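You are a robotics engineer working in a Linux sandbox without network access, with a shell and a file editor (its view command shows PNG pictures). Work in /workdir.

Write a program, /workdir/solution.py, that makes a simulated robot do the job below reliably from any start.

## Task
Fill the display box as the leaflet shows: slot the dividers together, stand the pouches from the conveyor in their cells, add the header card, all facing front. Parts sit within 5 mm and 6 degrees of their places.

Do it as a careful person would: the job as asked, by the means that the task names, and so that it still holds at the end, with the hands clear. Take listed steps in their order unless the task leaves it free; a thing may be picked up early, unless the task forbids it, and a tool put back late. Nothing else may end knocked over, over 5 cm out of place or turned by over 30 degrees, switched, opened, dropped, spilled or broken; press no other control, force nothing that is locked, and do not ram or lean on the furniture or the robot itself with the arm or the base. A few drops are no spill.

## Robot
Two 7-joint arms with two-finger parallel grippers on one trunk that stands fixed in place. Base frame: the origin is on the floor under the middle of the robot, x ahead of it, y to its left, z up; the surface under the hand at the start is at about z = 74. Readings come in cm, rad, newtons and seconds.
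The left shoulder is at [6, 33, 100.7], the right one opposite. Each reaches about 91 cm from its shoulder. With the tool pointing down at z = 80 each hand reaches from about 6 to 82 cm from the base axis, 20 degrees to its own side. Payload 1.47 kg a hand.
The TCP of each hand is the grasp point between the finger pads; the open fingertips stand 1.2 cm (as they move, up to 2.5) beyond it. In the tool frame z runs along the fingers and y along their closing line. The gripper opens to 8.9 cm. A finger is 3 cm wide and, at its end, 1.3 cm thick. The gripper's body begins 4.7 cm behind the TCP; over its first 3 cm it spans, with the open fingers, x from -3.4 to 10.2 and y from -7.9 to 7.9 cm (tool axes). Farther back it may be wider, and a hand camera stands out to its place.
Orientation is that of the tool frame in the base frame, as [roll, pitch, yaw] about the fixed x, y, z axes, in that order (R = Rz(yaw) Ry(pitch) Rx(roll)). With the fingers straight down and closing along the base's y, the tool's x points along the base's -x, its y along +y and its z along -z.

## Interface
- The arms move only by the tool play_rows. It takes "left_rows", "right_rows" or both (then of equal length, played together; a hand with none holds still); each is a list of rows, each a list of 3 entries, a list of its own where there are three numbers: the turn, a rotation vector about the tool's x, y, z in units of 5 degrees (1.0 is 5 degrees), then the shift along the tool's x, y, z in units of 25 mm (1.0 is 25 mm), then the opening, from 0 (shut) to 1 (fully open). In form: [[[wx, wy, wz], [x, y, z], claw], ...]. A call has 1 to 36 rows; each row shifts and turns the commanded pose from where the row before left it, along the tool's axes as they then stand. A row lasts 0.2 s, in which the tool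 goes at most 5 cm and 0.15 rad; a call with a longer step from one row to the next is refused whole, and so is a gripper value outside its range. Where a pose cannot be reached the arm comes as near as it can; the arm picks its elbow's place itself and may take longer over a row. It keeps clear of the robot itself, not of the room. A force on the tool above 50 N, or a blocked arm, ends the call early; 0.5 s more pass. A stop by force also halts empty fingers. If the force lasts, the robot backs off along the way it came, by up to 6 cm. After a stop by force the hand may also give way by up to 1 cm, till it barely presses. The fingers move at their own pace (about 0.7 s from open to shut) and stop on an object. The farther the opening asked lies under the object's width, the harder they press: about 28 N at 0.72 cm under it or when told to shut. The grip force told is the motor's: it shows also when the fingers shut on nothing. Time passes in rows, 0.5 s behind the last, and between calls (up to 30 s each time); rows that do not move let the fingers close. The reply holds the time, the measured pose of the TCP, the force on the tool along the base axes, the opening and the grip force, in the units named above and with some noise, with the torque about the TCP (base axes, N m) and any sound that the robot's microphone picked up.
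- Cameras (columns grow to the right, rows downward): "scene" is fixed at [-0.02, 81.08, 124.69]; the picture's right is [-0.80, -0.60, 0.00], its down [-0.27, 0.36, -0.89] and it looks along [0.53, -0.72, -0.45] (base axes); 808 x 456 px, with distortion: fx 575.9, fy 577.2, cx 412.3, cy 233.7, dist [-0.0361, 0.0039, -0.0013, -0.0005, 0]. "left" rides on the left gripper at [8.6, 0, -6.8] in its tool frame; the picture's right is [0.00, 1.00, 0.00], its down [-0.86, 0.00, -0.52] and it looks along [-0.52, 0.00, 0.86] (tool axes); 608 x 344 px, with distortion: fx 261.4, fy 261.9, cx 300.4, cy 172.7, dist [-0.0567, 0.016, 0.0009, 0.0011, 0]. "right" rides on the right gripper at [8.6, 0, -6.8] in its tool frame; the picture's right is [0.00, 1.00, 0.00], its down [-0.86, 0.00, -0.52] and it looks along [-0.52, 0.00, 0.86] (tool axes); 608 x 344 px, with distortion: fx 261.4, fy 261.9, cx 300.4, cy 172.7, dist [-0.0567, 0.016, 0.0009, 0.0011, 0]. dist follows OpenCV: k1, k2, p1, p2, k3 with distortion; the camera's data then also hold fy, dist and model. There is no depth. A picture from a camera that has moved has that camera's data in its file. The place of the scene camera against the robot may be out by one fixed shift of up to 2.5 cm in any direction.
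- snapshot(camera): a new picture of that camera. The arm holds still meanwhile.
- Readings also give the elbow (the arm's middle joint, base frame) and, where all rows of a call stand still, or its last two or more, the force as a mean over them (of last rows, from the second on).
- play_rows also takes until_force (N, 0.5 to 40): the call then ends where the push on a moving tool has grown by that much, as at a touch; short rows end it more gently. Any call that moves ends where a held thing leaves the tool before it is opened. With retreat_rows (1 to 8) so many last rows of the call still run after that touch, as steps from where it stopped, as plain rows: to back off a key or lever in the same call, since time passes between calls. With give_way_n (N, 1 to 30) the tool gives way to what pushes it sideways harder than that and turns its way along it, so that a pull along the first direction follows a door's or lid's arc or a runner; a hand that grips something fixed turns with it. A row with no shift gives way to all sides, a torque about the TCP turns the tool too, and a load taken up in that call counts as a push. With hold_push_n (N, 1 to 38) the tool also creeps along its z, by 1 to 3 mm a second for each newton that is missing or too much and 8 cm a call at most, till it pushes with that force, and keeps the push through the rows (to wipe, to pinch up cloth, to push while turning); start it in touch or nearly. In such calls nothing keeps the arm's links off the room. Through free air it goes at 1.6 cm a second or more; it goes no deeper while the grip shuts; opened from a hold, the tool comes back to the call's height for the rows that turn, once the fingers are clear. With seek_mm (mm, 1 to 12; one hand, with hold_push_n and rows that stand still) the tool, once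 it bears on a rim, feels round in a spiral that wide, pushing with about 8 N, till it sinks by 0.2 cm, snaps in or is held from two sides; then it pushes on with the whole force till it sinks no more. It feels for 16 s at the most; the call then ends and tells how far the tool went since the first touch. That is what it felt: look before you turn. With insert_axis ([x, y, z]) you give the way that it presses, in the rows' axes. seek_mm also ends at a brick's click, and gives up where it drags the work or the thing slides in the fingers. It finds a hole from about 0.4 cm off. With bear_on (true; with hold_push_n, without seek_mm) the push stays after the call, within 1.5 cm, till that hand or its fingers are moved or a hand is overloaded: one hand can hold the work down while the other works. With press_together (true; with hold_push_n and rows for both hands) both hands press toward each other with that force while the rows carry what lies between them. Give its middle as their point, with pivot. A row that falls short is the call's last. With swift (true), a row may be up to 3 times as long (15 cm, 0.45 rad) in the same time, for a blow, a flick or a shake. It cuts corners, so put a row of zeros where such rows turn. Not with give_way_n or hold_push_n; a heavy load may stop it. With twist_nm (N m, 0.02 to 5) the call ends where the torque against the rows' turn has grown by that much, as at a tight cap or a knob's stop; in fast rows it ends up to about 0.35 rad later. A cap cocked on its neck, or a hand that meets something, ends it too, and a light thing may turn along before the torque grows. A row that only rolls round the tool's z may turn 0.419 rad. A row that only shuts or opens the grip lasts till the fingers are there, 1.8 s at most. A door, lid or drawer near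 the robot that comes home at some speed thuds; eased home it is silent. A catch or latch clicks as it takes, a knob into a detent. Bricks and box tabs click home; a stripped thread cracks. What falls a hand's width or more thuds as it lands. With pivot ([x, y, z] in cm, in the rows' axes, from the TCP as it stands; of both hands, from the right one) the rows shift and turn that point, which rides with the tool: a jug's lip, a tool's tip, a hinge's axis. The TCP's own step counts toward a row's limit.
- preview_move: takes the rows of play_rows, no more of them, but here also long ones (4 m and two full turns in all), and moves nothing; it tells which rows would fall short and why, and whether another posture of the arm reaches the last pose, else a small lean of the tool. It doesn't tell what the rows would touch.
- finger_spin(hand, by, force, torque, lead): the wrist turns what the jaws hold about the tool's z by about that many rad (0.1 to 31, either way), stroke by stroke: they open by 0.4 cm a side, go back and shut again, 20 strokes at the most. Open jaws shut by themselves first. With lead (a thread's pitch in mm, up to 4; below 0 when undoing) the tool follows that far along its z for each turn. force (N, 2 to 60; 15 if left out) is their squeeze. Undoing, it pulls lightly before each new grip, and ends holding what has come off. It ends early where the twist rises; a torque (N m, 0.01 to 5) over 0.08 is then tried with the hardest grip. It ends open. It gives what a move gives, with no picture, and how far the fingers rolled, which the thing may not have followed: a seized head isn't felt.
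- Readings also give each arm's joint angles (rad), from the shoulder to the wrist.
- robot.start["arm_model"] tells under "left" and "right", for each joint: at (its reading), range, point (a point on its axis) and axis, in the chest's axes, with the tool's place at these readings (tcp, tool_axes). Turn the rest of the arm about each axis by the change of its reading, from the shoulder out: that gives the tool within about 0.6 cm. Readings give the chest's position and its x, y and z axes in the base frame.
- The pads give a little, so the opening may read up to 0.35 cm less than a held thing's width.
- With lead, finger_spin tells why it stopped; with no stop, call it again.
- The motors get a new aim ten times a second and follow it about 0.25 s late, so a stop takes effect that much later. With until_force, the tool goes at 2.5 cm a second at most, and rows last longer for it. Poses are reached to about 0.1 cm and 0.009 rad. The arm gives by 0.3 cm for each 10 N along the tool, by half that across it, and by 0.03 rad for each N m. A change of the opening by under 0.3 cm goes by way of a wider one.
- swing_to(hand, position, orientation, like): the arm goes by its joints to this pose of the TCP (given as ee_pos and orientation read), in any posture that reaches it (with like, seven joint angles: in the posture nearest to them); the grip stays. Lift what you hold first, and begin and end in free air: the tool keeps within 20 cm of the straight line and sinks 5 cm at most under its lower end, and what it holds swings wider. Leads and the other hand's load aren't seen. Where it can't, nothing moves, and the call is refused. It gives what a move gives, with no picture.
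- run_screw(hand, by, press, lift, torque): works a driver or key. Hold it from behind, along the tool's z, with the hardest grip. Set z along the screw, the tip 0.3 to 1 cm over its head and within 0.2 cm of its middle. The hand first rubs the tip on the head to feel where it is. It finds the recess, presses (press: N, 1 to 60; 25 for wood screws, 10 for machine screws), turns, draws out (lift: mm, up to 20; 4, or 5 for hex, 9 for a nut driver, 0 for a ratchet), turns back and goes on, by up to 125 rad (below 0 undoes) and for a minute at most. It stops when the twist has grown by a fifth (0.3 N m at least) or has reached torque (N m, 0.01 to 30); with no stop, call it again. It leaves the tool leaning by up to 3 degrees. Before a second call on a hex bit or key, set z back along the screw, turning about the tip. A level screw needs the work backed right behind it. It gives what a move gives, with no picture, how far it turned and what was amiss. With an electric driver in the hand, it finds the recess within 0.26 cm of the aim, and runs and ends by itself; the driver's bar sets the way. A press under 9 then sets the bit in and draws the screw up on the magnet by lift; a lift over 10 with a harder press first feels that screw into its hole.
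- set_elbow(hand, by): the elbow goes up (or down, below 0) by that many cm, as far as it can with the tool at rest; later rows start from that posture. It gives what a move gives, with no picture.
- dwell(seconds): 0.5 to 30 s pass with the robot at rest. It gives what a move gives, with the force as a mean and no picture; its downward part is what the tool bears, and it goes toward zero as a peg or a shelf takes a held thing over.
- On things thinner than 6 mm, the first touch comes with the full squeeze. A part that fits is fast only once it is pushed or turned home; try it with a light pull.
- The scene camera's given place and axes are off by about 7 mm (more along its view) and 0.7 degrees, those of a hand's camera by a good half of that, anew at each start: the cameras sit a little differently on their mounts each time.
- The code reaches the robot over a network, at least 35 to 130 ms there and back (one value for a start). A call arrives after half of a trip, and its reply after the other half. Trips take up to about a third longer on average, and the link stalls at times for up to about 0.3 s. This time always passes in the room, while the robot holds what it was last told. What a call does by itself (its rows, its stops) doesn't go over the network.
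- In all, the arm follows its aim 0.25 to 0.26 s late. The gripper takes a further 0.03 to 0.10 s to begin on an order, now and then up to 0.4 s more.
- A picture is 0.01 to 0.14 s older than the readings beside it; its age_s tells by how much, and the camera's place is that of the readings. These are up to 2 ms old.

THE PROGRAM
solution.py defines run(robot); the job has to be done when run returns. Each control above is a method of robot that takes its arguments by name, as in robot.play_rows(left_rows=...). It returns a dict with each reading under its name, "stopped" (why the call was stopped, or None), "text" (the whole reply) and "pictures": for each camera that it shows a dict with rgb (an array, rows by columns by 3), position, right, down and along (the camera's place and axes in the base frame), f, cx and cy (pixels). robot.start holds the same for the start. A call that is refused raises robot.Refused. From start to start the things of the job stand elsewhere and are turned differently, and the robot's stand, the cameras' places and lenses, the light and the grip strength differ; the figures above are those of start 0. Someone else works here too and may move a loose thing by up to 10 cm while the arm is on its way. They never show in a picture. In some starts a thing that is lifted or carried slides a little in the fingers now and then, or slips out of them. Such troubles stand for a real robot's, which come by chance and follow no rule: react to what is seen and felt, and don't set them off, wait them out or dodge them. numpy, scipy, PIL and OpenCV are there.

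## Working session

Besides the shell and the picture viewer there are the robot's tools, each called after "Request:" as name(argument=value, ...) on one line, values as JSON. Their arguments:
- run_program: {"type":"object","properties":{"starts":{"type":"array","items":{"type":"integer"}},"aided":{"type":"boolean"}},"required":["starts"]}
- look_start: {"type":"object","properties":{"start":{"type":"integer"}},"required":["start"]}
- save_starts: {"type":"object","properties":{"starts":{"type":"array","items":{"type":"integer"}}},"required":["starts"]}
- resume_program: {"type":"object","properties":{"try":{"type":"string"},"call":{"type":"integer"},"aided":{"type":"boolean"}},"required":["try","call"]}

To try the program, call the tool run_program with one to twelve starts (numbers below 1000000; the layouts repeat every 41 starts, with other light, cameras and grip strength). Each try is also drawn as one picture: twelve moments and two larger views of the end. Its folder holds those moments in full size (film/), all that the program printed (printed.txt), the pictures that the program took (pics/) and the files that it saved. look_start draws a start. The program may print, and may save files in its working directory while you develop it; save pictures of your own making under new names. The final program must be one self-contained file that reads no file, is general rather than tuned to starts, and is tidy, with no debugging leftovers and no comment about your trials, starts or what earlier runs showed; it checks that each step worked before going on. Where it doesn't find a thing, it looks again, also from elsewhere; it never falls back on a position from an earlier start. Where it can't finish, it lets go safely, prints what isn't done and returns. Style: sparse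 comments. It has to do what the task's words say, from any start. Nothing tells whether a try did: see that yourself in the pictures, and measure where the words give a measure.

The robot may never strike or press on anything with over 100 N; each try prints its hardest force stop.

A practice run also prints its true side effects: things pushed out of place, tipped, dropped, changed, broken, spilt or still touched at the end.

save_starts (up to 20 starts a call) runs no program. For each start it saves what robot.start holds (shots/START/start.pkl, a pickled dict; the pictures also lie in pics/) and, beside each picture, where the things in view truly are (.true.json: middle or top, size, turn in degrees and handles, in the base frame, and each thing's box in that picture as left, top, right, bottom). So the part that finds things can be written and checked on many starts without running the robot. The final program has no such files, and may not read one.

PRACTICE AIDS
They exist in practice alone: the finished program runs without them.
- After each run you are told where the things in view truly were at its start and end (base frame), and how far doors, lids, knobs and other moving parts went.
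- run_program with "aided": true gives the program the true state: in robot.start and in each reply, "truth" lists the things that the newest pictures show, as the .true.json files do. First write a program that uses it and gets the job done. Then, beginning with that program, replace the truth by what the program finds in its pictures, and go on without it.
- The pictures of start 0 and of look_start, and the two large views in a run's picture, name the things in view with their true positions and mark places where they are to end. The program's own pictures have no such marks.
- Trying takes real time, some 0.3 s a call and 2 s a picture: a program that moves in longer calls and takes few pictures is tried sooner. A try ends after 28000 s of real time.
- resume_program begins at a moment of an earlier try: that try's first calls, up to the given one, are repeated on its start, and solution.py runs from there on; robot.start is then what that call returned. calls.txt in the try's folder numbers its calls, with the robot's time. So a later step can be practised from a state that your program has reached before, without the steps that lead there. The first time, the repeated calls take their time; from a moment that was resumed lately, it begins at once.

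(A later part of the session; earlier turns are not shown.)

```bash
cd /workdir && cat src/f_job.py
```

```text
class Stuck(Exception):
    """The job can't go on."""


CALIBRATION_POSES = [(0, -3, 18, 90, 0), (0, 8, 21, 90, 5), (-2, 0, 23, 180, 22), (0, -8, 21, 270, 5), (0, 3, 18, 270, 0)]


class Workplace:
    """What stands where, and the arms that go and look."""

    def __init__(self, robot):
        self.robot, self.rng = robot, np.random.default_rng(0)
        self.arms = [Arm(robot, "left"), Arm(robot, "right")]
        self.arm = None
        self.box, self.fixtures = make_box(), make_fixtures()
        self.bench, _, self.panel = self.fixtures
        self.cards = [make_divider(kind) for kind in ("long divider", "short divider") for _ in range(2)] + [make_header()]
        self.pouches = [make_pouch(flavour) for flavour in FLAVOURS for _ in range(3)]
        self.unsurveyed = Blocks.spanning((10.5, 25.5, -62, 52, 0, 17), (4, 8, 17, 44, 0, 19), (-7, 7, 17, 44, 0, 6.5),
                                          (-5, 5, -35, -19, 0, 6.5))
        self.strayed, self.grips = [], 0

    def others(self, thing=None):
        return [t for t in (self.box, *self.fixtures, *self.cards, *self.pouches) if t is not thing and t.p is not None]

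    def partner(self, arm):
        return self.arms[arm is self.arms[0]]

    def holder(self):
        return next((arm for arm in self.arms if arm.load), None)

    def surroundings(self, thing, hands=()):
        """All but the thing, with those of these hands that hold something."""
        return Blocks.joined([t.solid() for t in self.others(thing)] + [arm.solid() for arm in hands if arm.load])

    def obstacles(self, arm, but=None):
        sets = [self.surroundings(but), self.partner(arm).solid()]
        if self.box.p is not None:
            sets.append(self.unsurveyed.placed(self.bench.p, self.bench.R))
        return Blocks.joined(sets)

    def picture_of(self, arm, shot):
        fingers = finger_blocks(float(arm.read("width"))).placed(*arm.frame())
        return Picture(shot, arm.mount, Blocks.joined([fingers, self.partner(arm).solid()]))

    def snap(self, arm, subject=None):
        """A new picture; other pouches that it doesn't show where they should be are noted."""
        picture = self.picture_of(arm, self.robot.snapshot(camera=arm.name)["pictures"][arm.name])
        for pouch in self.pouches:
            if pouch.p is not None and pouch not in (subject, *(a.load for a in self.arms)) and pouch not in self.strayed:
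                due, share = agreement(pouch, [picture], self.others(pouch))
                if due > 500 and share < 0.3:
                    self.strayed.append(pouch)
        return picture

    def travel(self, arm, goal):
        """Takes the empty hand to the goal."""
        def go(to):
            blocks = Blocks.joined([hand_blocks(arm.opening), finger_blocks(float(arm.read("width")))])
            corners = Router(arm, arm.aim, to, blocks, self.obstacles(arm)).corners()
            return corners and arm.move(*corners)

        for _ in range(3):
            if arm.is_wound():
                if go(arm.rest):
                    arm.unwind()
            elif abs(arm.roll() - arm.posture(arm.aim)[1]) > 14 and clearance(hand_blocks(arm.opening), arm.aim, self.obstacles(arm)) > 1:
                arm.last = self.robot.set_elbow(hand=arm.name, by=30 if arm.read("elbow")[2] > arm.shoulder[2] - 10 else 50)
            arrived = go(goal)
            if arrived or arrived is None:
                return bool(arrived)
        return False

    def park(self, arm):
        if np.linalg.norm(arm.aim[:3] - arm.rest[:3]) > 3 and not self.travel(arm, arm.rest):
            raise Stuck(f"the {arm.name} arm can't get out of the way")

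    def use(self, arm):
        self.arm = arm
        if self.partner(arm).load is None:
            self.park(self.partner(arm))

    def let_go(self, arm):
        arm.load = None
        arm.grip(arm.release)
        arm.move(backed(arm.aim, 4.5), step=1.5)

    def look(self, thing, unlike=(), distances=None, arms=None):
        """Goes where the thing shows well and takes a picture. Gives a list with that picture, if any."""
        distances = distances or (19, 17 + 1.5 * thing.radius)
        screens = self.surroundings(thing, self.arms)
        options = []
        for arm in arms or [arm for arm in self.arms if not arm.load]:
            obstacles = Blocks.joined([screens, thing.solid(), self.unsurveyed.placed(self.bench.p, self.bench.R)])
            options += [(merit - 0.5 * (arm is not self.arm), pose, arm)
                        for merit, pose in viewpoints(arm, self.partner(arm), thing, distances, obstacles, screens, unlike, self.rng)]
        for _, pose, arm in sorted(options, key=lambda option: -option[0]):
            self.use(arm)
            arm.opening = FULL_OPEN
            if self.travel(arm, pose):
                return [self.snap(arm, thing)]
        return []

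    def find_box(self):
        pictures = [self.picture_of(arm, self.robot.start["pictures"][arm.name]) for arm in self.arms]
        lookouts = [(arm, [x, arm.side * y, 114, 180, 30, 0]) for x, y in ((38, 22), (50, 35)) for arm in self.arms]
        while True:
            evidence, n = Evidence(self.box, pictures, []), 3000
            guesses = evidence.colour_guesses(turn("z", self.rng.uniform(-40, 40, n)), np.full(n, TABLE), self.rng)
            found = evidence.search(guesses, lambda p: np.hypot(p[:, 0] - 45, p[:, 1]) < 45, [1.5, 1.5, 0, 0, 0, 8], self.rng, [8])
            if found:
                _, self.box.p, self.box.R = found[0]
                due, share = np.transpose([agreement(self.box, [picture], []) for picture in pictures])
                if due @ (share > 0.9) > max(6000, 0.45 * due.sum()):
                    return self.fit_box(pictures, [2, 2, 0.003, 0.003, 0.003, 5])
            self.box.p = None
            if not lookouts:
                raise Stuck("the box is not in sight")
            arm, pose = lookouts.pop(0)
            self.travel(arm, np.array(pose, float))
            pictures.append(self.snap(arm))

    def fit_box(self, pictures, slack, least=0, **options):
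        """Fits the box, unless less than the least share of edges then agrees. Gives that share.

        What is in the box goes along, and during the survey so does the bench.
        """
        parts, before = [t for t in self.others(self.box) if t not in self.fixtures], (self.box.p, self.box.R)
        inside = [(t, self.box.local(t.p), self.box.R.T @ t.R) for t in parts if t.done]
        share = refine(self.box, pictures, parts, slack, **options)
        if share < least:
            self.box.p, self.box.R = before
        for thing, p, R in inside:
            thing.p, thing.R = self.box.world(p), self.box.R @ R
        for fixture in [self.panel] if self.grips else self.fixtures:
            fixture.p, fixture.R = self.box.p, self.box.R
        return share

    def track_box(self, arm):
        """The box has a little play between its stops."""
        self.fit_box([self.snap(arm)], [0.04, 0.04, 0.002, 0.002, 0.002, 0.1], 0.5, reaches=(3, 2.5))

    def remeasure_box(self):
        """A part that catches can lift the box out of its stops."""
        pictures = []
        for _ in range(4):
            pictures += self.look(self.box, pictures, (27, 40))
        if self.fit_box(pictures, [0.15, 0.15, 0.002, 0.002, 0.002, 0.3], 0.7, reaches=(4, 2.5)) < 0.7:
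            self.fit_box(pictures, [1, 1, 0.3, 1.5, 1.5, 3], 0.75, reaches=(20, 14, 8, 4, 2.5))

    def calibrate(self, arm):
        """Pictures of the box from all round, which tell how this camera sits on its mount."""
        self.use(arm)
        arm.opening, pictures = FULL_OPEN, []
        for x, y, z, yaw, tilt in CALIBRATION_POSES[::arm.side]:
            pose = arm.poses(self.box.world(np.array([x, y, z])), self.box.R @ attitude([yaw, tilt, 0]))
            while arm.strain(pose) > -1.5 and pose[0] > 25:
                pose[:2] += unit(arm.shoulder[:2] - pose[:2])
            if self.travel(arm, pose):
                pictures.append(self.snap(arm))
        return pictures

    def survey(self):
        """Finds the box, the cameras' corrections and every part."""
        self.find_box()
        stations = {self.arms[1]: [(18, -12), (18, -40), (0, -27)], self.arms[0]: [(18, 13), (18, 38), (-1, 30)]}
        boxed, pictures = [], []
        for arm in stations:
            boxed += self.calibrate(arm)
            share = self.fit_box(boxed, [1, 1, 0.003, 0.003, 0.003, 2], mounts=[a.mount for a in self.arms], reaches=(14, 8, 4, 2.5, 2.5))
            if share < 0.6:
                raise Stuck("the box can't be measured")
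            pictures += self.scan(stations[arm], [], [arm])
        pictures += [boxed[k] for k in (1, 3, -4, -2)]
        for _ in range(3):
            for thing in self.cards[::-1][:1] + self.cards[:4] + self.pouches:
                if thing.p is None:
                    self.find_delivered(thing, pictures)
            missing = [t for t in self.cards + self.pouches if t.p is None]
            if not missing:
                self.unsurveyed = Blocks.spanning()
                return
            for arm in stations:
                pictures += self.scan(stations[arm], pictures, [arm])
        raise Stuck(f"a {missing[0].name} is not in sight")

    def scan(self, spots, unlike, arms=None, kind="pouch"):
        """A wide picture of each spot (x, y in the bench's frame) that would frame a part of this kind."""
        probe, pictures = make_part(kind), []
        for x, y in spots:
            probe.p = self.bench.world(np.array([x, y, 5.5 + BELT_TOP * (x > 12)]))
            probe.R = turn("y", 60)
            pictures += self.look(probe, unlike, (30, 36), arms)
        return pictures

    def find_delivered(self, thing, pictures):
        """Finds a pouch that stands on the belt, or a card that stands in a rack."""
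        def within(p):
            x, y = self.box.local(p)[:, :2].T
            return (np.abs(x - BELT_MIDDLE) < 7) & (np.abs(y) < 70) if pouch else (np.abs(x) < 11) & (np.abs(np.abs(y) - 35) < 17)

        pouch, n = thing.kind == "pouch", 2500
        R = self.box.R @ turn("z", self.rng.uniform(-180, 180, n) if pouch else self.rng.normal(0, 2, n))
        level = self.box.p[2] + (BELT_TOP if pouch else RACK_FLOOR)
        freedom = [1, 1, 0, 0, 0, 30] if pouch else [0.8, 1.5, 0, 0, 0, 2]
        evidence = Evidence(thing, pictures, self.others(thing))
        guesses = evidence.colour_guesses(R, np.full(n, level), self.rng)
        for _, thing.p, thing.R in evidence.search(guesses, within, freedom, self.rng, [5])[:2]:
            if self.confirm(thing, pictures, thing.play):
                return
        thing.p = None

    def confirm(self, thing, pictures, slack):
        """Fits a pose that is about right, turns the part round if its print or slots say so, and tells whether all agrees."""
        others = self.others(thing)
        if self.blends_in(thing):
            p, R, scores = Evidence(thing, pictures, others).climb(
                np.tile(thing.p, (3, 1)), np.tile(thing.R, (3, 1, 1)), [0.3, 0.3, 0.3, 3, 3, 3], self.rng)
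            thing.p, thing.R = p[scores.argmax()], R[scores.argmax()]
            return scores.max() > 30 + 10 * len(pictures)
        edges = refine(thing, pictures, others, slack)
        if thing.kind == "pouch":
            R, match = thing.R, likelihood(thing, pictures, others)
            thing.R = R @ turn("z", 180)
            if likelihood(thing, pictures, others) < match + 50:
                thing.R = R
        elif "divider" in thing.kind and slots_shown(thing, pictures) < -0.8:
            thing.R = thing.R @ turn("y", 180)
        due, share = agreement(thing, pictures, others)
        return due > 150 and share > 0.62 and edges > 0.4

    def has_stayed(self, thing, picture):
        """Whether a picture from straight above the part still shows it where it was."""
        others = self.others(thing)
        due, share = agreement(thing, [picture], others)
        if self.in_box(thing) or not self.is_standing(thing):
            return due < 300 or share > 0.4
        shifts = lattice([np.linspace(-3, 3, 9)] * 2 + [[0]]).reshape(-1, 3)
        scores = Evidence(thing, [picture], others).score(thing.p + shifts, np.tile(thing.R, (len(shifts), 1, 1)))
        return due < 300 or share > 0.3 and scores[np.linalg.norm(shifts, axis=1) < 1.2].max() > scores.max() - 1

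    def locate(self, thing):
        """Looks closely at where the part should be, and searches if it isn't there. Gives the pictures."""
        before, pictures = (thing.p, thing.R), []
        if thing in self.strayed:
            self.strayed.remove(thing)
        if thing.fallen:
            return self.hunt(thing, pictures)
        for _ in range(2):
            pictures += self.look(thing, pictures)
        if self.is_standing(thing) and self.confirm(thing, pictures, thing.play):
            return pictures
        thing.p, thing.R = before
        if self.pin_down(thing, pictures, before[1]):
            return pictures
        thing.p, thing.R = before
        return self.hunt(thing, pictures)

    def in_box(self, thing):
        return (np.abs(self.box.local(thing.p)[:2]) < [8, 13]).all()

    def blends_in(self, thing):
        """Whether the part is plain card with the box's card behind it."""
        return "divider" in thing.kind and self.in_box(thing) and self.box.local(thing.p)[2] < RIM + 4

    def level_under(self, thing):
        """The height of what an upright part would stand on there."""
        x, y, _ = self.bench.local(thing.p)
        racked = thing.kind != "pouch" and abs(x) < 7 and 20 < abs(y) < 38
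        return FLOOR if self.in_box(thing) else BELT_TOP if abs(x - BELT_MIDDLE) < 6 else RACK_FLOOR if racked else 0

    def is_standing(self, thing):
        upright = thing.R[2, 2] > (0.9999 if thing.kind == "pouch" else 0.99)
        return upright and abs(thing.p[2] - thing.half[2] - TABLE - self.level_under(thing)) < 0.3 and not self.holder()

    def hunt(self, thing, pictures):
        """Searches for a part, lying or standing, in widening circles round its last known place."""
        last, thing.fallen = (thing.p, thing.R), False
        x, y, z = self.bench.local(thing.p)
        rounds = [[(x, y)] * 2, [(x, y - 14), (x, y + 14), (x - 12, y), (x + 10, y)],
                  [(u, v) for u in (20, -2) for v in (-45, -15, 15, 45)]]
        for spots in rounds:
            thing.p = None
            self.unsurveyed = Blocks.spanning((x - 12, x + 12, y - 12, y + 12, 0, min(z + thing.half[2], 18)))
            for spot in spots:
                pictures = pictures + self.scan([spot], pictures[-2:], kind=thing.kind)
            self.unsurveyed = Blocks.spanning()
            for score, thing.p, thing.R in self.search(thing, pictures, last)[:2]:
                if score < 12:
                    break
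                close = self.look(thing)
                close += self.look(thing, close)
                if thing.kind != "pouch":
                    guess = score, thing.p, thing.R
                    _, thing.p, thing.R = (self.search(thing, close + pictures[-3:], guess[1:]) + [guess])[0]
                if self.pin_down(thing, close + pictures[-3:], last[1]):
                    self.strayed = [t for t in self.strayed if t is not thing]
                    return close
                pictures = pictures + close
        thing.p, thing.R = last
        raise Stuck(f"a {thing.name} is not in sight")

    def plausibility(self, thing, views):
        """Marks down poses in which a loose part would be sunk into the box or bench, or afloat."""
        walls, everything = Blocks.joined([self.box.solid(), self.bench.solid()]), self.surroundings(thing)

        def rate(p, R):
            sunk, afloat = -thing.core.room(p, R, walls), thing.blocks.room(p, R, everything) * (not self.holder())
            return -0.6 * thing.half[1:].prod() * views * np.maximum(np.maximum(sunk, afloat) - 0.4, 0)

        return rate

    def search(self, thing, pictures, last):
        def within(p):
            return ((self.bench.local(p) > [TABLE_EDGE, -65, -1]) & (self.bench.local(p) < [45, 65, 10 + thing.half[2]])).all(1)

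        def prior(p, R):
            return plausible(p, R) - np.clip(4 * (np.linalg.norm((p - last[0])[:, :2], axis=1) - 5), 0, 40) * (thing.kind != "pouch")

        n, rng, plausible = 3000, self.rng, self.plausibility(thing, len(pictures))
        lying = turn("y", rng.choice([-1, 1], n) * (99 if thing.kind == "pouch" else 90))
        alike = last[1] @ spun(rng.normal(size=(n, 3)) * rng.uniform(0, 30, (n, 1)))
        R = np.concatenate([turn("z", rng.uniform(0, 360, n)), turn("z", rng.uniform(0, 360, n)) @ lying,
                            Rot.random(2 * n, rng).as_matrix(), alike])
        levels = TABLE + rng.choice([0, 0, FLOOR, BELT_TOP, BELT_TOP, RACK_TOP], len(R))
        near = last[0] + rng.normal(size=(n, 3)) * rng.uniform(0, 3, (n, 1))
        sunk = np.c_[near[:, :2], levels[:n] - (alike[:, 2] @ thing.hull.T).min(1)]
        evidence = Evidence(thing, pictures, self.others(thing), prior)
        guesses = [(last[0][None], last[1][None]), (near, alike), (sunk, alike), *evidence.crease_guesses(rng),
                   *evidence.colour_guesses(rng.permutation(R), levels, rng)]
        return evidence.search(guesses, within, [1, 1, 1, 14, 14, 14], rng, [24, 4])

    def pin_down(self, thing, pictures, likely):
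        """Settles which way round a roughly found part is and fits it; tells whether all agrees."""
        evidence = Evidence(thing, pictures, self.others(thing), self.plausibility(thing, len(pictures)))
        R = np.array([thing.R @ spun(180 * axis) for axis in (np.zeros(3), *EYE3)] * 2)
        p, R, scores = evidence.climb(np.tile(thing.p, (8, 1)), R, [0.9, 0.9, 0.9, 12, 12, 12], self.rng, rounds=20)
        thing.p, thing.R = p[scores.argmax()], R[scores.argmax()]
        if "divider" in thing.kind and thing.R[:, 2] @ likely[:, 2] < -0.5:
            thing.R = thing.R @ turn("y", 180)
        if not self.confirm(thing, pictures, ANYHOW):
            return False
        standing = TABLE + self.level_under(thing) + thing.half[2]
        if thing.R[2, 2] > 0.996 and abs(thing.p[2] - standing) < 0.5 and not self.holder():
            thing.p[2], thing.R = standing, turn("z", np.degrees(np.arctan2(thing.R[1, 0], thing.R[0, 0])))
            return self.confirm(thing, pictures, thing.play)
        borne = self.holder() or thing.blocks.room(thing.p - 0.5 * UP, thing.R, self.surroundings(thing))[0] < 0.1
        return bool(borne) and thing.core.room(thing.p, thing.R, self.bench.solid())[0] > -0.8
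```

```bash
cd /workdir && cat src/c_see.py
```

```text
HUES = {"card": (18, 31.5, 0.2, 0.7), "yellow": (31.5, 62, 0.36, 1.0),
        "red": (-16, 11, 0.3, 1.0), "teal": (165, 203, 0.25, 1.0)}
OPPONENT = {"card": (1, 0, -1), "yellow": (0.5, 0.5, -1), "red": (1, -1, 0), "teal": (-1, 0.5, 0.5)}
SLANTS = 12


def mask_index(colour, cosine):
    return colour + len(COLOURS) * ((cosine < 0.42) & (colour > 0))


def white_balanced(rgb):
    image = rgb.astype(np.float32)
    pixels = image[::3, ::3].reshape(-1, 3)
    pixels = pixels[(pixels.min(1) > 40) & (pixels.max(1) < 245)]
    tints, cast = np.log(pixels[:, [0, 2]] / pixels[:, 1:2]), np.zeros(2)
    for radius in (0.3, 0.15, 0.08):
        grey = tints[np.linalg.norm(tints - cast, axis=1) < radius]
        if len(grey) > 200:
            cast = np.median(grey, axis=0)
    red, green, blue = cv2.split(image / np.exp([cast[0], 0, cast[1]]).astype(np.float32))
    glare = (rgb[..., 0] > 250) & (rgb[..., 2] < 245) & (blue > 0.75 * green)  # bright card's red is cut off
    return cv2.merge([np.where(glare, np.maximum(red, 2 * green - blue), red), green, blue])


def sample(image, uv):
    flat = np.reshape(uv, (-1, 2)).astype(np.float32)
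    grid = np.resize(flat, (len(flat) // 1000 + 1, 1000, 2))
    values = cv2.remap(image, grid, None, cv2.INTER_LINEAR, borderMode=cv2.BORDER_REPLICATE)
    return values.ravel()[:len(flat)].reshape(np.shape(uv)[:-1])


class Picture:
    """A hand camera's picture. mount is that camera's shared correction (shift, turn); hands are blocks in view."""

    def __init__(self, shot, mount, hands):
        u, _, vt = np.linalg.svd(np.array([shot["right"], shot["down"], shot["along"]]).T)
        self.given = np.array(shot["position"], float), u @ vt
        self.mount, self.hands = mount, hands
        self.focal = np.array([shot["f"], shot.get("fy", shot["f"])])
        self.centre = np.array([shot["cx"], shot["cy"]])
        self.dist = np.array(shot.get("dist", np.zeros(5)), float)
        image = white_balanced(shot["rgb"])
        self.size = np.array(image.shape[1::-1])
        hue, saturation, value = cv2.split(cv2.cvtColor(cv2.GaussianBlur(image, (0, 0), 0.7) / 255, cv2.COLOR_RGB2HSV))
        hue = (hue + 60) % 360 - 60
        hue[(np.abs(hue - 34) < 4) & (saturation < 0.5) & (value < 0.55)] = 30  # card in the shade
        masks = [(hue > h0 - wider) & (hue <= h1 + wider) & (saturation > s0 * paler) & (saturation <= s1) & (value > 0.13)
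                 for wider, paler in ((0, 1), (3, 0.45)) for h0, h1, s0, s1 in map(HUES.get, COLOURS)]
        # The second half of the masks is for faces seen so obliquely that their sheen pales them.
        self.mask = np.array([cv2.GaussianBlur(m.astype(np.float32), (0, 0), 0.8) for m in masks])
        self.image = image

    def frame(self):
        p, R = self.given
        return p + R @ self.mount[:3], R @ spun(self.mount[3:])

    def project(self, points):
        p, R = self.frame()
        q = (points - p) @ R
        z = np.maximum(q[..., 2], 0.5)
        x, y = q[..., 0] / z, q[..., 1] / z
        k1, k2, p1, p2, k3 = self.dist
        r = np.minimum(x * x + y * y, 2.5)
        g = 1 + r * (k1 + r * (k2 + r * k3))
        uv = np.stack([x * g + 2 * p1 * x * y + p2 * (r + 2 * x * x), y * g + p1 * (r + 2 * y * y) + 2 * p2 * x * y], -1)
        return uv * self.focal + self.centre

    def rays(self, uv):
        K = np.array([[self.focal[0], 0, self.centre[0]], [0, self.focal[1], self.centre[1]], [0, 0, 1]])
        flat = cv2.undistortPoints(np.reshape(uv, (-1, 1, 2)).astype(float), K, self.dist).reshape(-1, 2)
        return unit(np.c_[flat, np.ones(len(flat))] @ self.frame()[1].T).reshape(np.shape(uv)[:-1] + (3,))

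    def holds(self, uv, margin):
        u, v = uv[..., 0], uv[..., 1]
        return (u > margin) & (v > margin) & (u < self.size[0] - 1 - margin) & (v < self.size[1] - 1 - margin)

    def edge_offsets(self, colour, uv, normal, reach):
        """Along each outward normal, where the colour ends (px), and whether it clearly does."""
        s = np.arange(-reach - 3, reach + 3.01, 0.5)
        lines = uv[:, None] + s[:, None] * normal[:, None]
        side = normal[:, None, ::-1] * [1, -1]
        tint = self.image @ np.array(OPPONENT[colour], np.float32)
        tint = sum(sample(tint, lines + k * side) for k in (-1, 0, 1)) / 3
        mask = sample(self.mask[COLOURS.index(colour)], lines)
        fall = tint[:, 4:-8] - tint[:, 8:-4]
        bounded = (np.maximum(mask[:, 3:-9], mask[:, 1:-11]) > 0.5) & (mask[:, 12:] < 0.35)
        s = s[6:-6]
        k = np.argmax(fall * bounded * np.exp(-(s / reach) ** 2), 1)
        rows = np.arange(len(uv))
        found = bounded[rows, k] & (fall[rows, k] > 6)
        weight = np.maximum(fall - 0.6 * fall[rows, k][:, None], 0) * (np.abs(s - s[k][:, None]) <= 2) + 1e-9
        return (weight * s).sum(1) / weight.sum(1), found


def outline(picture, points, spacing=4.0):
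    """Points along the silhouette of a convex body, with their outward normals in the picture."""
    p, R = picture.frame()
    q = (points - p) @ R
    flat = q[:, :2] / np.maximum(q[:, 2:], 0.5) * picture.focal
    ring = cv2.convexHull(flat.astype(np.float32), returnPoints=False)[:, 0]
    a, b = ring, np.roll(ring, -1)
    ends = np.cumsum(np.linalg.norm(flat[b] - flat[a], axis=1))
    at = np.arange(spacing / 2, ends[-1], max(spacing, ends[-1] / 400))
    k = np.searchsorted(ends, at)
    share = 1 - (ends[k] - at) / np.diff(ends, prepend=0)[k]
    za, zb = np.maximum(q[a[k], 2], 0.5), np.maximum(q[b[k], 2], 0.5)
    share = share * za / (share * za + (1 - share) * zb)
    edge = points[b[k]] - points[a[k]]
    on = points[a[k]] + share[:, None] * edge
    along = unit(picture.project(on + 0.01 * edge) - picture.project(on) + 1e-12)
    return on, along[:, ::-1] * [1, -1]


def edge_matches(thing, picture, others, reach):
    """The thing's outline points that should show, each with the edge found near it: points, normals, pixels, found."""
    eye = picture.frame()[0]
    screens = Blocks.joined([picture.hands] + [t.solid() for t in others])
    parts = [(np.zeros((0, 3)), np.zeros((0, 2)), np.zeros((0, 2)), np.zeros(0, bool))]
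    for colour, points, facing in thing.patches:
        if facing is not None and unit(thing.local(eye)) @ facing < 0.08:
            continue
        on, normal = outline(picture, thing.world(points))
        uv = picture.project(on)
        keep = picture.holds(uv, 5)
        if not keep.any():
            continue
        on, normal, uv = on[keep], normal[keep], uv[keep]
        distance = np.linalg.norm(on - eye, axis=1)
        keep = (screens.hit(eye, picture.rays(np.array([uv - 2 * normal, uv + 2 * normal]))) > distance - 0.9).all(0)
        if thing.kind == "box":
            local = thing.local(on)
            keep &= ~((local[:, 0] < -7) & (local[:, 2] < RIM - 0.3))
            keep &= np.isinf(thing.solid().hit(eye, picture.rays(uv + 3 * normal), 0))
        offset, found = picture.edge_offsets(colour, uv, normal, reach)
        alike = Blocks.joined(t.solid() for t in others if any(patch[0] == colour for patch in t.patches))
        keep &= found | np.isinf(alike.hit(eye, picture.rays(uv + 3 * normal)))
        parts.append((thing.local(on)[keep], normal[keep], (uv + offset[:, None] * normal)[keep], found[keep]))
    return [np.concatenate(column) for column in zip(*parts)]


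def refine(thing, pictures, others, slack, mounts=(), reaches=(9, 5, 3, 2.5), pivot=None):
    """Fits the pose, and these camera mounts, to the edges in the pictures.

    slack: how far the pose may be off along and about the thing's own axes. Gives the share of edges that agree.
    """
    p0, R0 = thing.p.copy(), thing.R.copy()
    pivot = np.zeros(3) if pivot is None else pivot
    blur = 6 + 6 * len(mounts)
    sigma = np.concatenate([slack, *[[0.4, 0.4, 0.6, 0.5, 0.5, 0.5]] * len(mounts), [0.3] * len(pictures)])
    x = np.concatenate([np.zeros(6), *mounts, np.zeros(len(pictures))])
    for reach in reaches:
        matches = [edge_matches(thing, picture, others, reach) for picture in pictures]
        for _ in range(3):
            H, g, agree = np.diag(sigma ** -2.0), x / sigma ** 2, []
            for n, (picture, (local, normal, target, found)) in enumerate(zip(pictures, matches)):
                points = thing.world(local)
                uv = picture.project(points)
                slope = ((picture.project(points[:, None] + 0.01 * EYE3) - uv[:, None]) * normal[:, None]).sum(2) / 0.01
                J = np.zeros((len(uv), len(x)))
                J[:, :3], J[:, blur + n] = slope @ R0, 1
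                J[:, 3:6] = np.radians(np.cross(points - thing.world(pivot), slope) @ R0)
                eye, axes = picture.frame()
                for k, mount in enumerate(mounts):
                    if mount is picture.mount:
                        J[:, 6 + 6 * k:12 + 6 * k] = -np.c_[slope @ axes, np.radians(np.cross(points - eye, slope) @ axes)]
                miss = ((uv - target) * normal).sum(1) + x[blur + n]
                weight = found / (1 + (miss / (reach / 3.5)) ** 2) / (1 + found.sum() / 60)
                H, g = H + J.T @ (weight[:, None] * J), g + J.T @ (weight * miss)
                agree += list(found & (np.abs(miss) < 1.5))
            x = x - np.linalg.solve(H, g)
            thing.R = R0 @ spun(x[3:6])
            thing.p = p0 + R0 @ (x[:3] + pivot) - thing.R @ pivot
            for k, mount in enumerate(mounts):
                mount[:] = x[6 + 6 * k:12 + 6 * k]
    thing.doubt = np.sqrt(np.diag(np.linalg.inv(H))[:6])
    return np.sum(agree) / max(len(agree), 30)


def sightings(thing, pictures, others):
    """For each of the thing's marks, on how many pixels it should show and on how many its colour does."""
    points, normals = thing.world(thing.point), thing.normal @ thing.R.T
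    screens = Blocks.joined(t.solid() for t in others)
    due, coloured = np.zeros((2, len(points)))
    for picture in pictures:
        eye, uv = picture.frame()[0], picture.project(points)
        distance, rays = np.linalg.norm(points - eye, axis=1), unit(points - eye)
        shown = picture.holds(uv, 2) & (np.minimum(screens.hit(eye, rays), picture.hands.hit(eye, rays)) > distance - 0.6)
        cosine = -(rays * normals).sum(1)
        pixels = shown * (cosine > 0.12) * cosine * thing.area * picture.focal.prod() / distance ** 2
        u, v = np.clip(uv + 0.5, 0, picture.size - 1).astype(int).T
        due, coloured = due + pixels, coloured + pixels * picture.mask[mask_index(thing.colour, cosine), v, u]
    return due, coloured


def agreement(thing, pictures, others):
    """How many coloured pixels the thing should show at its pose, and the share of them that is there."""
    due, coloured = (pixels[thing.chance > 0.8].sum() for pixels in sightings(thing, pictures, others))
    return due, coloured / (due + 1e-9)


def likelihood(thing, pictures, others):
    """How well the thing's print matches the pictures."""
    due, coloured = sightings(thing, pictures, others)
    return coloured @ np.log(thing.chance) + (due - coloured) @ np.log(1 - thing.chance)


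def slots_shown(divider, pictures):
    """Above 0 as far as the slots show at the edge that should have them, below 0 as far as they show at the other."""
    pitch, side = (COLUMN_PITCH, 1) if divider.kind == "long divider" else (ROW_PITCH, -1)
    heights = side * np.array([-2.2, -1.6, -1.0, 1.0, 1.6, 2.2])
    spots = lattice([[0], [-pitch / 2, pitch / 2], heights])[0, :, :, None] + np.linspace(-0.9, 0.9, 13)[:, None] * EYE3[1]
    total = 0.0
    for picture in pictures:
        uv = picture.project(divider.world(spots))
        colours = np.log(10 + np.stack([sample(np.ascontiguousarray(plane), uv) for plane in cv2.split(picture.image)], -1))
        contrast = np.linalg.norm(colours[:, :, 3:-3, None] - colours[:, :, None, ::12], axis=-1).min(3).max(2)
        flanked = (sample(picture.mask[0], uv)[..., ::12].min(2) > 0.7) & picture.holds(uv, 2).all(2)
        total += (flanked * np.clip(contrast - 0.1, 0, 0.4)).sum(0) @ np.sign(side * heights)
    return total


def slant_bin(direction):
    return np.round(np.arctan2(direction[..., 1], direction[..., 0]) / np.pi * SLANTS).astype(int) % SLANTS


def creases(picture, depth, region, others):
    """Where card lies before card, only shading parts them. For each slant and pixel, the weight of an edge there.

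    Edges of the other things count for nothing. Also gives the pixels on fresh edges, and these edges' directions.
    """
    shade = cv2.GaussianBlur(np.log(picture.image.sum(2) + 30), (0, 0), 0.8)
    gx, gy = (cv2.Sobel(shade, -1, *order, scale=1 / 8) for order in ((1, 0), (0, 1)))
    soft = np.hypot(*(cv2.GaussianBlur(g, (0, 0), 2.2) for g in (gx, gy)))
    sharp = np.maximum(np.hypot(gx, gy) - soft - 0.002, 0)
    sharp, slant = sharp / (cv2.dilate(sharp, np.ones((5, 5))) + 0.008), np.arctan2(gx, -gy)
    a, b = Blocks.joined(t.solid() for t in others if "card" in t.colours).edges().transpose(1, 0, 2)
    points = a + np.linspace(0, 1, 200)[:, None, None] * (b - a)
    uv = picture.project(points)
    u, v = np.clip(uv + 0.5, 0, picture.size - 1).astype(int).transpose(2, 0, 1)
    farthest = cv2.dilate(depth.astype(np.float32), np.ones((3, 3)))[v // Evidence.STEP, u // Evidence.STEP]
    shown = picture.holds(uv, 0) & (np.linalg.norm(points - picture.frame()[0], axis=2) < farthest + 1)
    known = np.zeros((SLANTS,) + shade.shape, np.uint8)
    for k in (-1, 0, 1):
        known[(slant_bin(np.gradient(uv, axis=0))[shown] + k) % SLANTS, v[shown], u[shown]] = 1
    weights = np.zeros(known.shape, np.float16)
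    for k in range(SLANTS):
        edge = sharp * np.clip(1.4 - 3 * np.abs(np.sin(slant - k * np.pi / SLANTS)), 0, 1)
        edge = np.where(cv2.dilate(known[k], np.ones((5, 5))), np.minimum(edge, 0.25), edge)
        weights[k] = region * (2.2 * edge + 1.8 * cv2.GaussianBlur(cv2.dilate(edge, np.ones((3, 3))), (0, 0), 2.5) - 0.9)
    fresh = weights.max(0) > 1
    xx, xy = (cv2.GaussianBlur(g, (0, 0), 2)[fresh] for g in (gy * gy - gx * gx, -2 * gx * gy))
    angle = np.arctan2(xy, xx) / 2
    return weights, np.argwhere(fresh)[:, ::-1], np.c_[np.cos(angle), np.sin(angle)]


class Evidence:
    """Pictures with what is already accounted for in them, to weigh guesses at one thing's pose."""

    STEP, STRAY = 4, 0.06

    def __init__(self, thing, pictures, others, prior=None):
        self.thing, self.views, self.creased = thing, [], []
        self.prior = prior or (lambda p, R: 0)
        for picture in pictures:
            eye = picture.frame()[0]
            grid = np.mgrid[:picture.size[0]:self.STEP, :picture.size[1]:self.STEP].T + (self.STEP - 1) / 2
            rays = picture.rays(grid)
            depth = picture.hands.hit(eye, rays)
            covered = np.zeros((len(COLOURS) + 1,) + depth.shape, bool)
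            for other in others:
                near = rays @ unit(other.p - eye) > 1 - other.radius ** 2 / np.sum((other.p - eye) ** 2)
                near |= np.linalg.norm(other.p - eye) < other.radius
                begins = np.full(depth.shape, np.inf)
                begins[near] = other.solid().hit(eye, rays[near], 0.25)
                depth = np.minimum(depth, begins)
                covered[[COLOURS.index(c) for c in other.colours] + [-1] * (other.colours == ("card",))] |= np.isfinite(begins)
            covered = covered.repeat(self.STEP, 1).repeat(self.STEP, 2)[:, :picture.size[1], :picture.size[0]]
            self.views.append((picture, depth, picture.mask * np.tile(~covered[:-1], (2, 1, 1))))
            if thing.rim is not None and covered[-1].any():
                self.creased.append((picture, depth, *creases(picture, depth, covered[-1], others)))

    def glimpse(self, picture, depth, points):
        """For each point, the way to the camera, its pixel, and whether nothing hides it."""
        away = picture.frame()[0] - points
        distance, uv = np.sqrt(np.einsum("ijk,ijk->ij", away, away)), picture.project(points)
        u, v = np.clip(uv + 0.5, 0, picture.size - 1).astype(int).transpose(2, 0, 1)
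        return away / distance[..., None], u, v, picture.holds(uv, 1) & (distance < depth[v // self.STEP, u // self.STEP] + 0.9)

    def score(self, p, R):
        """How much better each guess explains the pictures than the thing's not being there."""
        t, total = self.thing, np.zeros(len(p))
        gain, loss = np.log(t.chance / self.STRAY), np.log((1 - t.chance) / (1 - self.STRAY))
        for k in np.array_split(np.arange(len(p)), len(p) // 200 + 1):
            total[k] = self.prior(p[k], R[k])
            points, normals = p[k, None] + t.point @ R[k].transpose(0, 2, 1), t.normal @ R[k].transpose(0, 2, 1)
            for picture, depth, fresh in self.views:
                away, u, v, shown = self.glimpse(picture, depth, points)
                cosine = np.maximum(np.einsum("ijk,ijk->ij", away, normals), 0)
                at = mask_index(t.colour, cosine), v, u
                total[k] += (shown * t.area * cosine * (fresh[at] * gain + (1 - picture.mask[at]) * loss)).sum(1)
            for picture, depth, weights, _, _ in self.creased:
                points, along = p[k, None] + t.rim[:, :3] @ R[k].transpose(0, 2, 1), t.rim[:, 3:6] @ R[k].transpose(0, 2, 1)
                away, u, v, shown = self.glimpse(picture, depth, points)
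                away = away @ R[k]
                facing = np.where(away[..., 0] * t.rim[:, 0] > 0, 1, np.clip((away * t.rim[:, 6:9]).sum(2), 0, 0.6))
                length = t.rim[:, 9] * np.sqrt(1.001 - (away * t.rim[:, 3:6]).sum(2) ** 2)
                slant = slant_bin(picture.project(points + 0.1 * along) - picture.project(points))
                total[k] += (shown * facing * length * weights[slant, v, u]).sum(1)
        return total

    def crease_guesses(self, rng, n=12000):
        """Poses that put one of the card's long edges on a fresh edge in a picture."""
        t, out = self.thing, []
        views = [view for view in self.creased if len(view[3]) > 40]
        for picture, _, _, pixels, directions in views:
            k = rng.integers(len(pixels), size=n // len(views))
            eye, ray, next_ray = picture.frame()[0], picture.rays(pixels[k]), picture.rays(pixels[k] + directions[k])
            height, rise, roll = np.where(rng.random((3, len(k))) < 0.45, [[RIM], [0], [0]], [
                rng.uniform(0, RIM + 2 * t.half[2], len(k)), rng.laplace(0, 0.4, len(k)), rng.uniform(0, 90, len(k))])
            plane = unit(np.cross(ray, next_ray))
            along = unit(np.cross(plane, UP))
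            along = unit(along + rise[:, None] * np.cross(plane, along))
            side = unit(np.cross(along, UP))
            R = np.stack([side, along, np.cross(side, along)], 2) @ turn("y", roll + 90 * rng.integers(4, size=len(k)))
            anchor = np.c_[0 * k, rng.uniform(-1, 1, len(k)), rng.choice([-1, 1], len(k))] * t.half
            p = eye + ray * ((TABLE + height - eye[2]) / np.minimum(ray[:, 2], -0.01))[:, None] - (R @ anchor[..., None])[..., 0]
            above = p[:, 2] + (R[:, 2] @ t.hull.T).min(1) > TABLE - 0.5
            out.append((p[above], R[above]))
        return out

    def colour_guesses(self, R, levels, rng):
        """For each attitude, a position that rests on its level and puts a mark on an unexplained pixel."""
        t, out = self.thing, []
        spots = [(view[0], c, np.argwhere(view[2][c] > 0.9)[:, ::-1]) for view in self.views for c in np.unique(t.colour)]
        spots = [s for s in spots if len(s[2]) > 20]
        for i, (picture, c, pixels) in enumerate(spots):
            k = np.arange(i, len(R), len(spots))
            mark = t.point[rng.choice(np.flatnonzero((t.colour == c) & (t.chance > 0.3)), len(k))]
            arm = (R[k] @ mark[..., None])[..., 0]
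            height = levels[k] - (R[k, 2] @ t.hull.T).min(1) + arm[:, 2]
            eye, rays = picture.frame()[0], picture.rays(pixels[rng.integers(len(pixels), size=len(k))])
            out.append((eye + rays * ((height - eye[2]) / np.minimum(rays[:, 2], -0.01))[:, None] - arm, R[k]))
        return out

    def climb(self, p, R, freedom, rng, rounds=14, tries=30):
        """Improves each guess by random steps that shrink. freedom scales the steps along and about the thing's axes."""
        rows, shape = np.arange(len(p)), (len(p), tries)
        for size in np.geomspace(1, 0.1, rounds):
            steps = rng.normal(size=(*shape, 6)) * freedom * size * rng.uniform(0.2, 1.4, (*shape, 1)) * (rng.random((*shape, 6)) < 0.5)
            steps[:, 0], pivots = 0, rng.integers(-1, 2, (*shape, 3, 1)) * self.thing.half[:, None]
            Rs = R[:, None] @ spun(steps[..., 3:].reshape(-1, 3)).reshape(*shape, 3, 3)
            ps = p[:, None] + (R[:, None] @ (steps[..., :3, None] + pivots) - Rs @ pivots)[..., 0]
            scores = self.score(ps.reshape(-1, 3), Rs.reshape(-1, 3, 3)).reshape(shape)
            best = scores.argmax(1)
            p, R = ps[rows, best], Rs[rows, best]
        return p, R, scores[rows, best]

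    def distinct(self, p, R, scores, count):
        """The best guesses that are unlike each other, best first."""
        scores, picks = scores.copy(), []
        while len(picks) < count and scores.max() > -np.inf:
            k = scores.argmax()
            picks.append(k)
            likeness = (R * R[k]).sum(1)
            likeness = np.abs(likeness) if "divider" in self.thing.kind else likeness
            scores[(np.linalg.norm(p - p[k], axis=1) < 2) & (likeness.sum(1) > 2.7)] = -np.inf
        return picks

    def search(self, guesses, within, freedom, rng, keep):
        """The best few poses as (score, p, R), best first. keep: how many guesses each stage improves."""
        p, R = map(np.concatenate, zip((np.zeros((0, 3)), np.zeros((0, 3, 3))), *guesses))
        inside = within(p)
        p, R = p[inside], R[inside]
        if not len(p):
            return []
        scores = self.score(p, R)
        for count in keep:
            picks = self.distinct(p, R, scores, count)
            p, R, scores = self.climb(p[picks], R[picks], freedom, rng, tries=max(30, 120 // count))
            scores[~within(p)] = -1e9
        return [(scores[k], p[k], R[k]) for k in self.distinct(p, R, scores, len(p)) if scores[k] > -1e9]
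```

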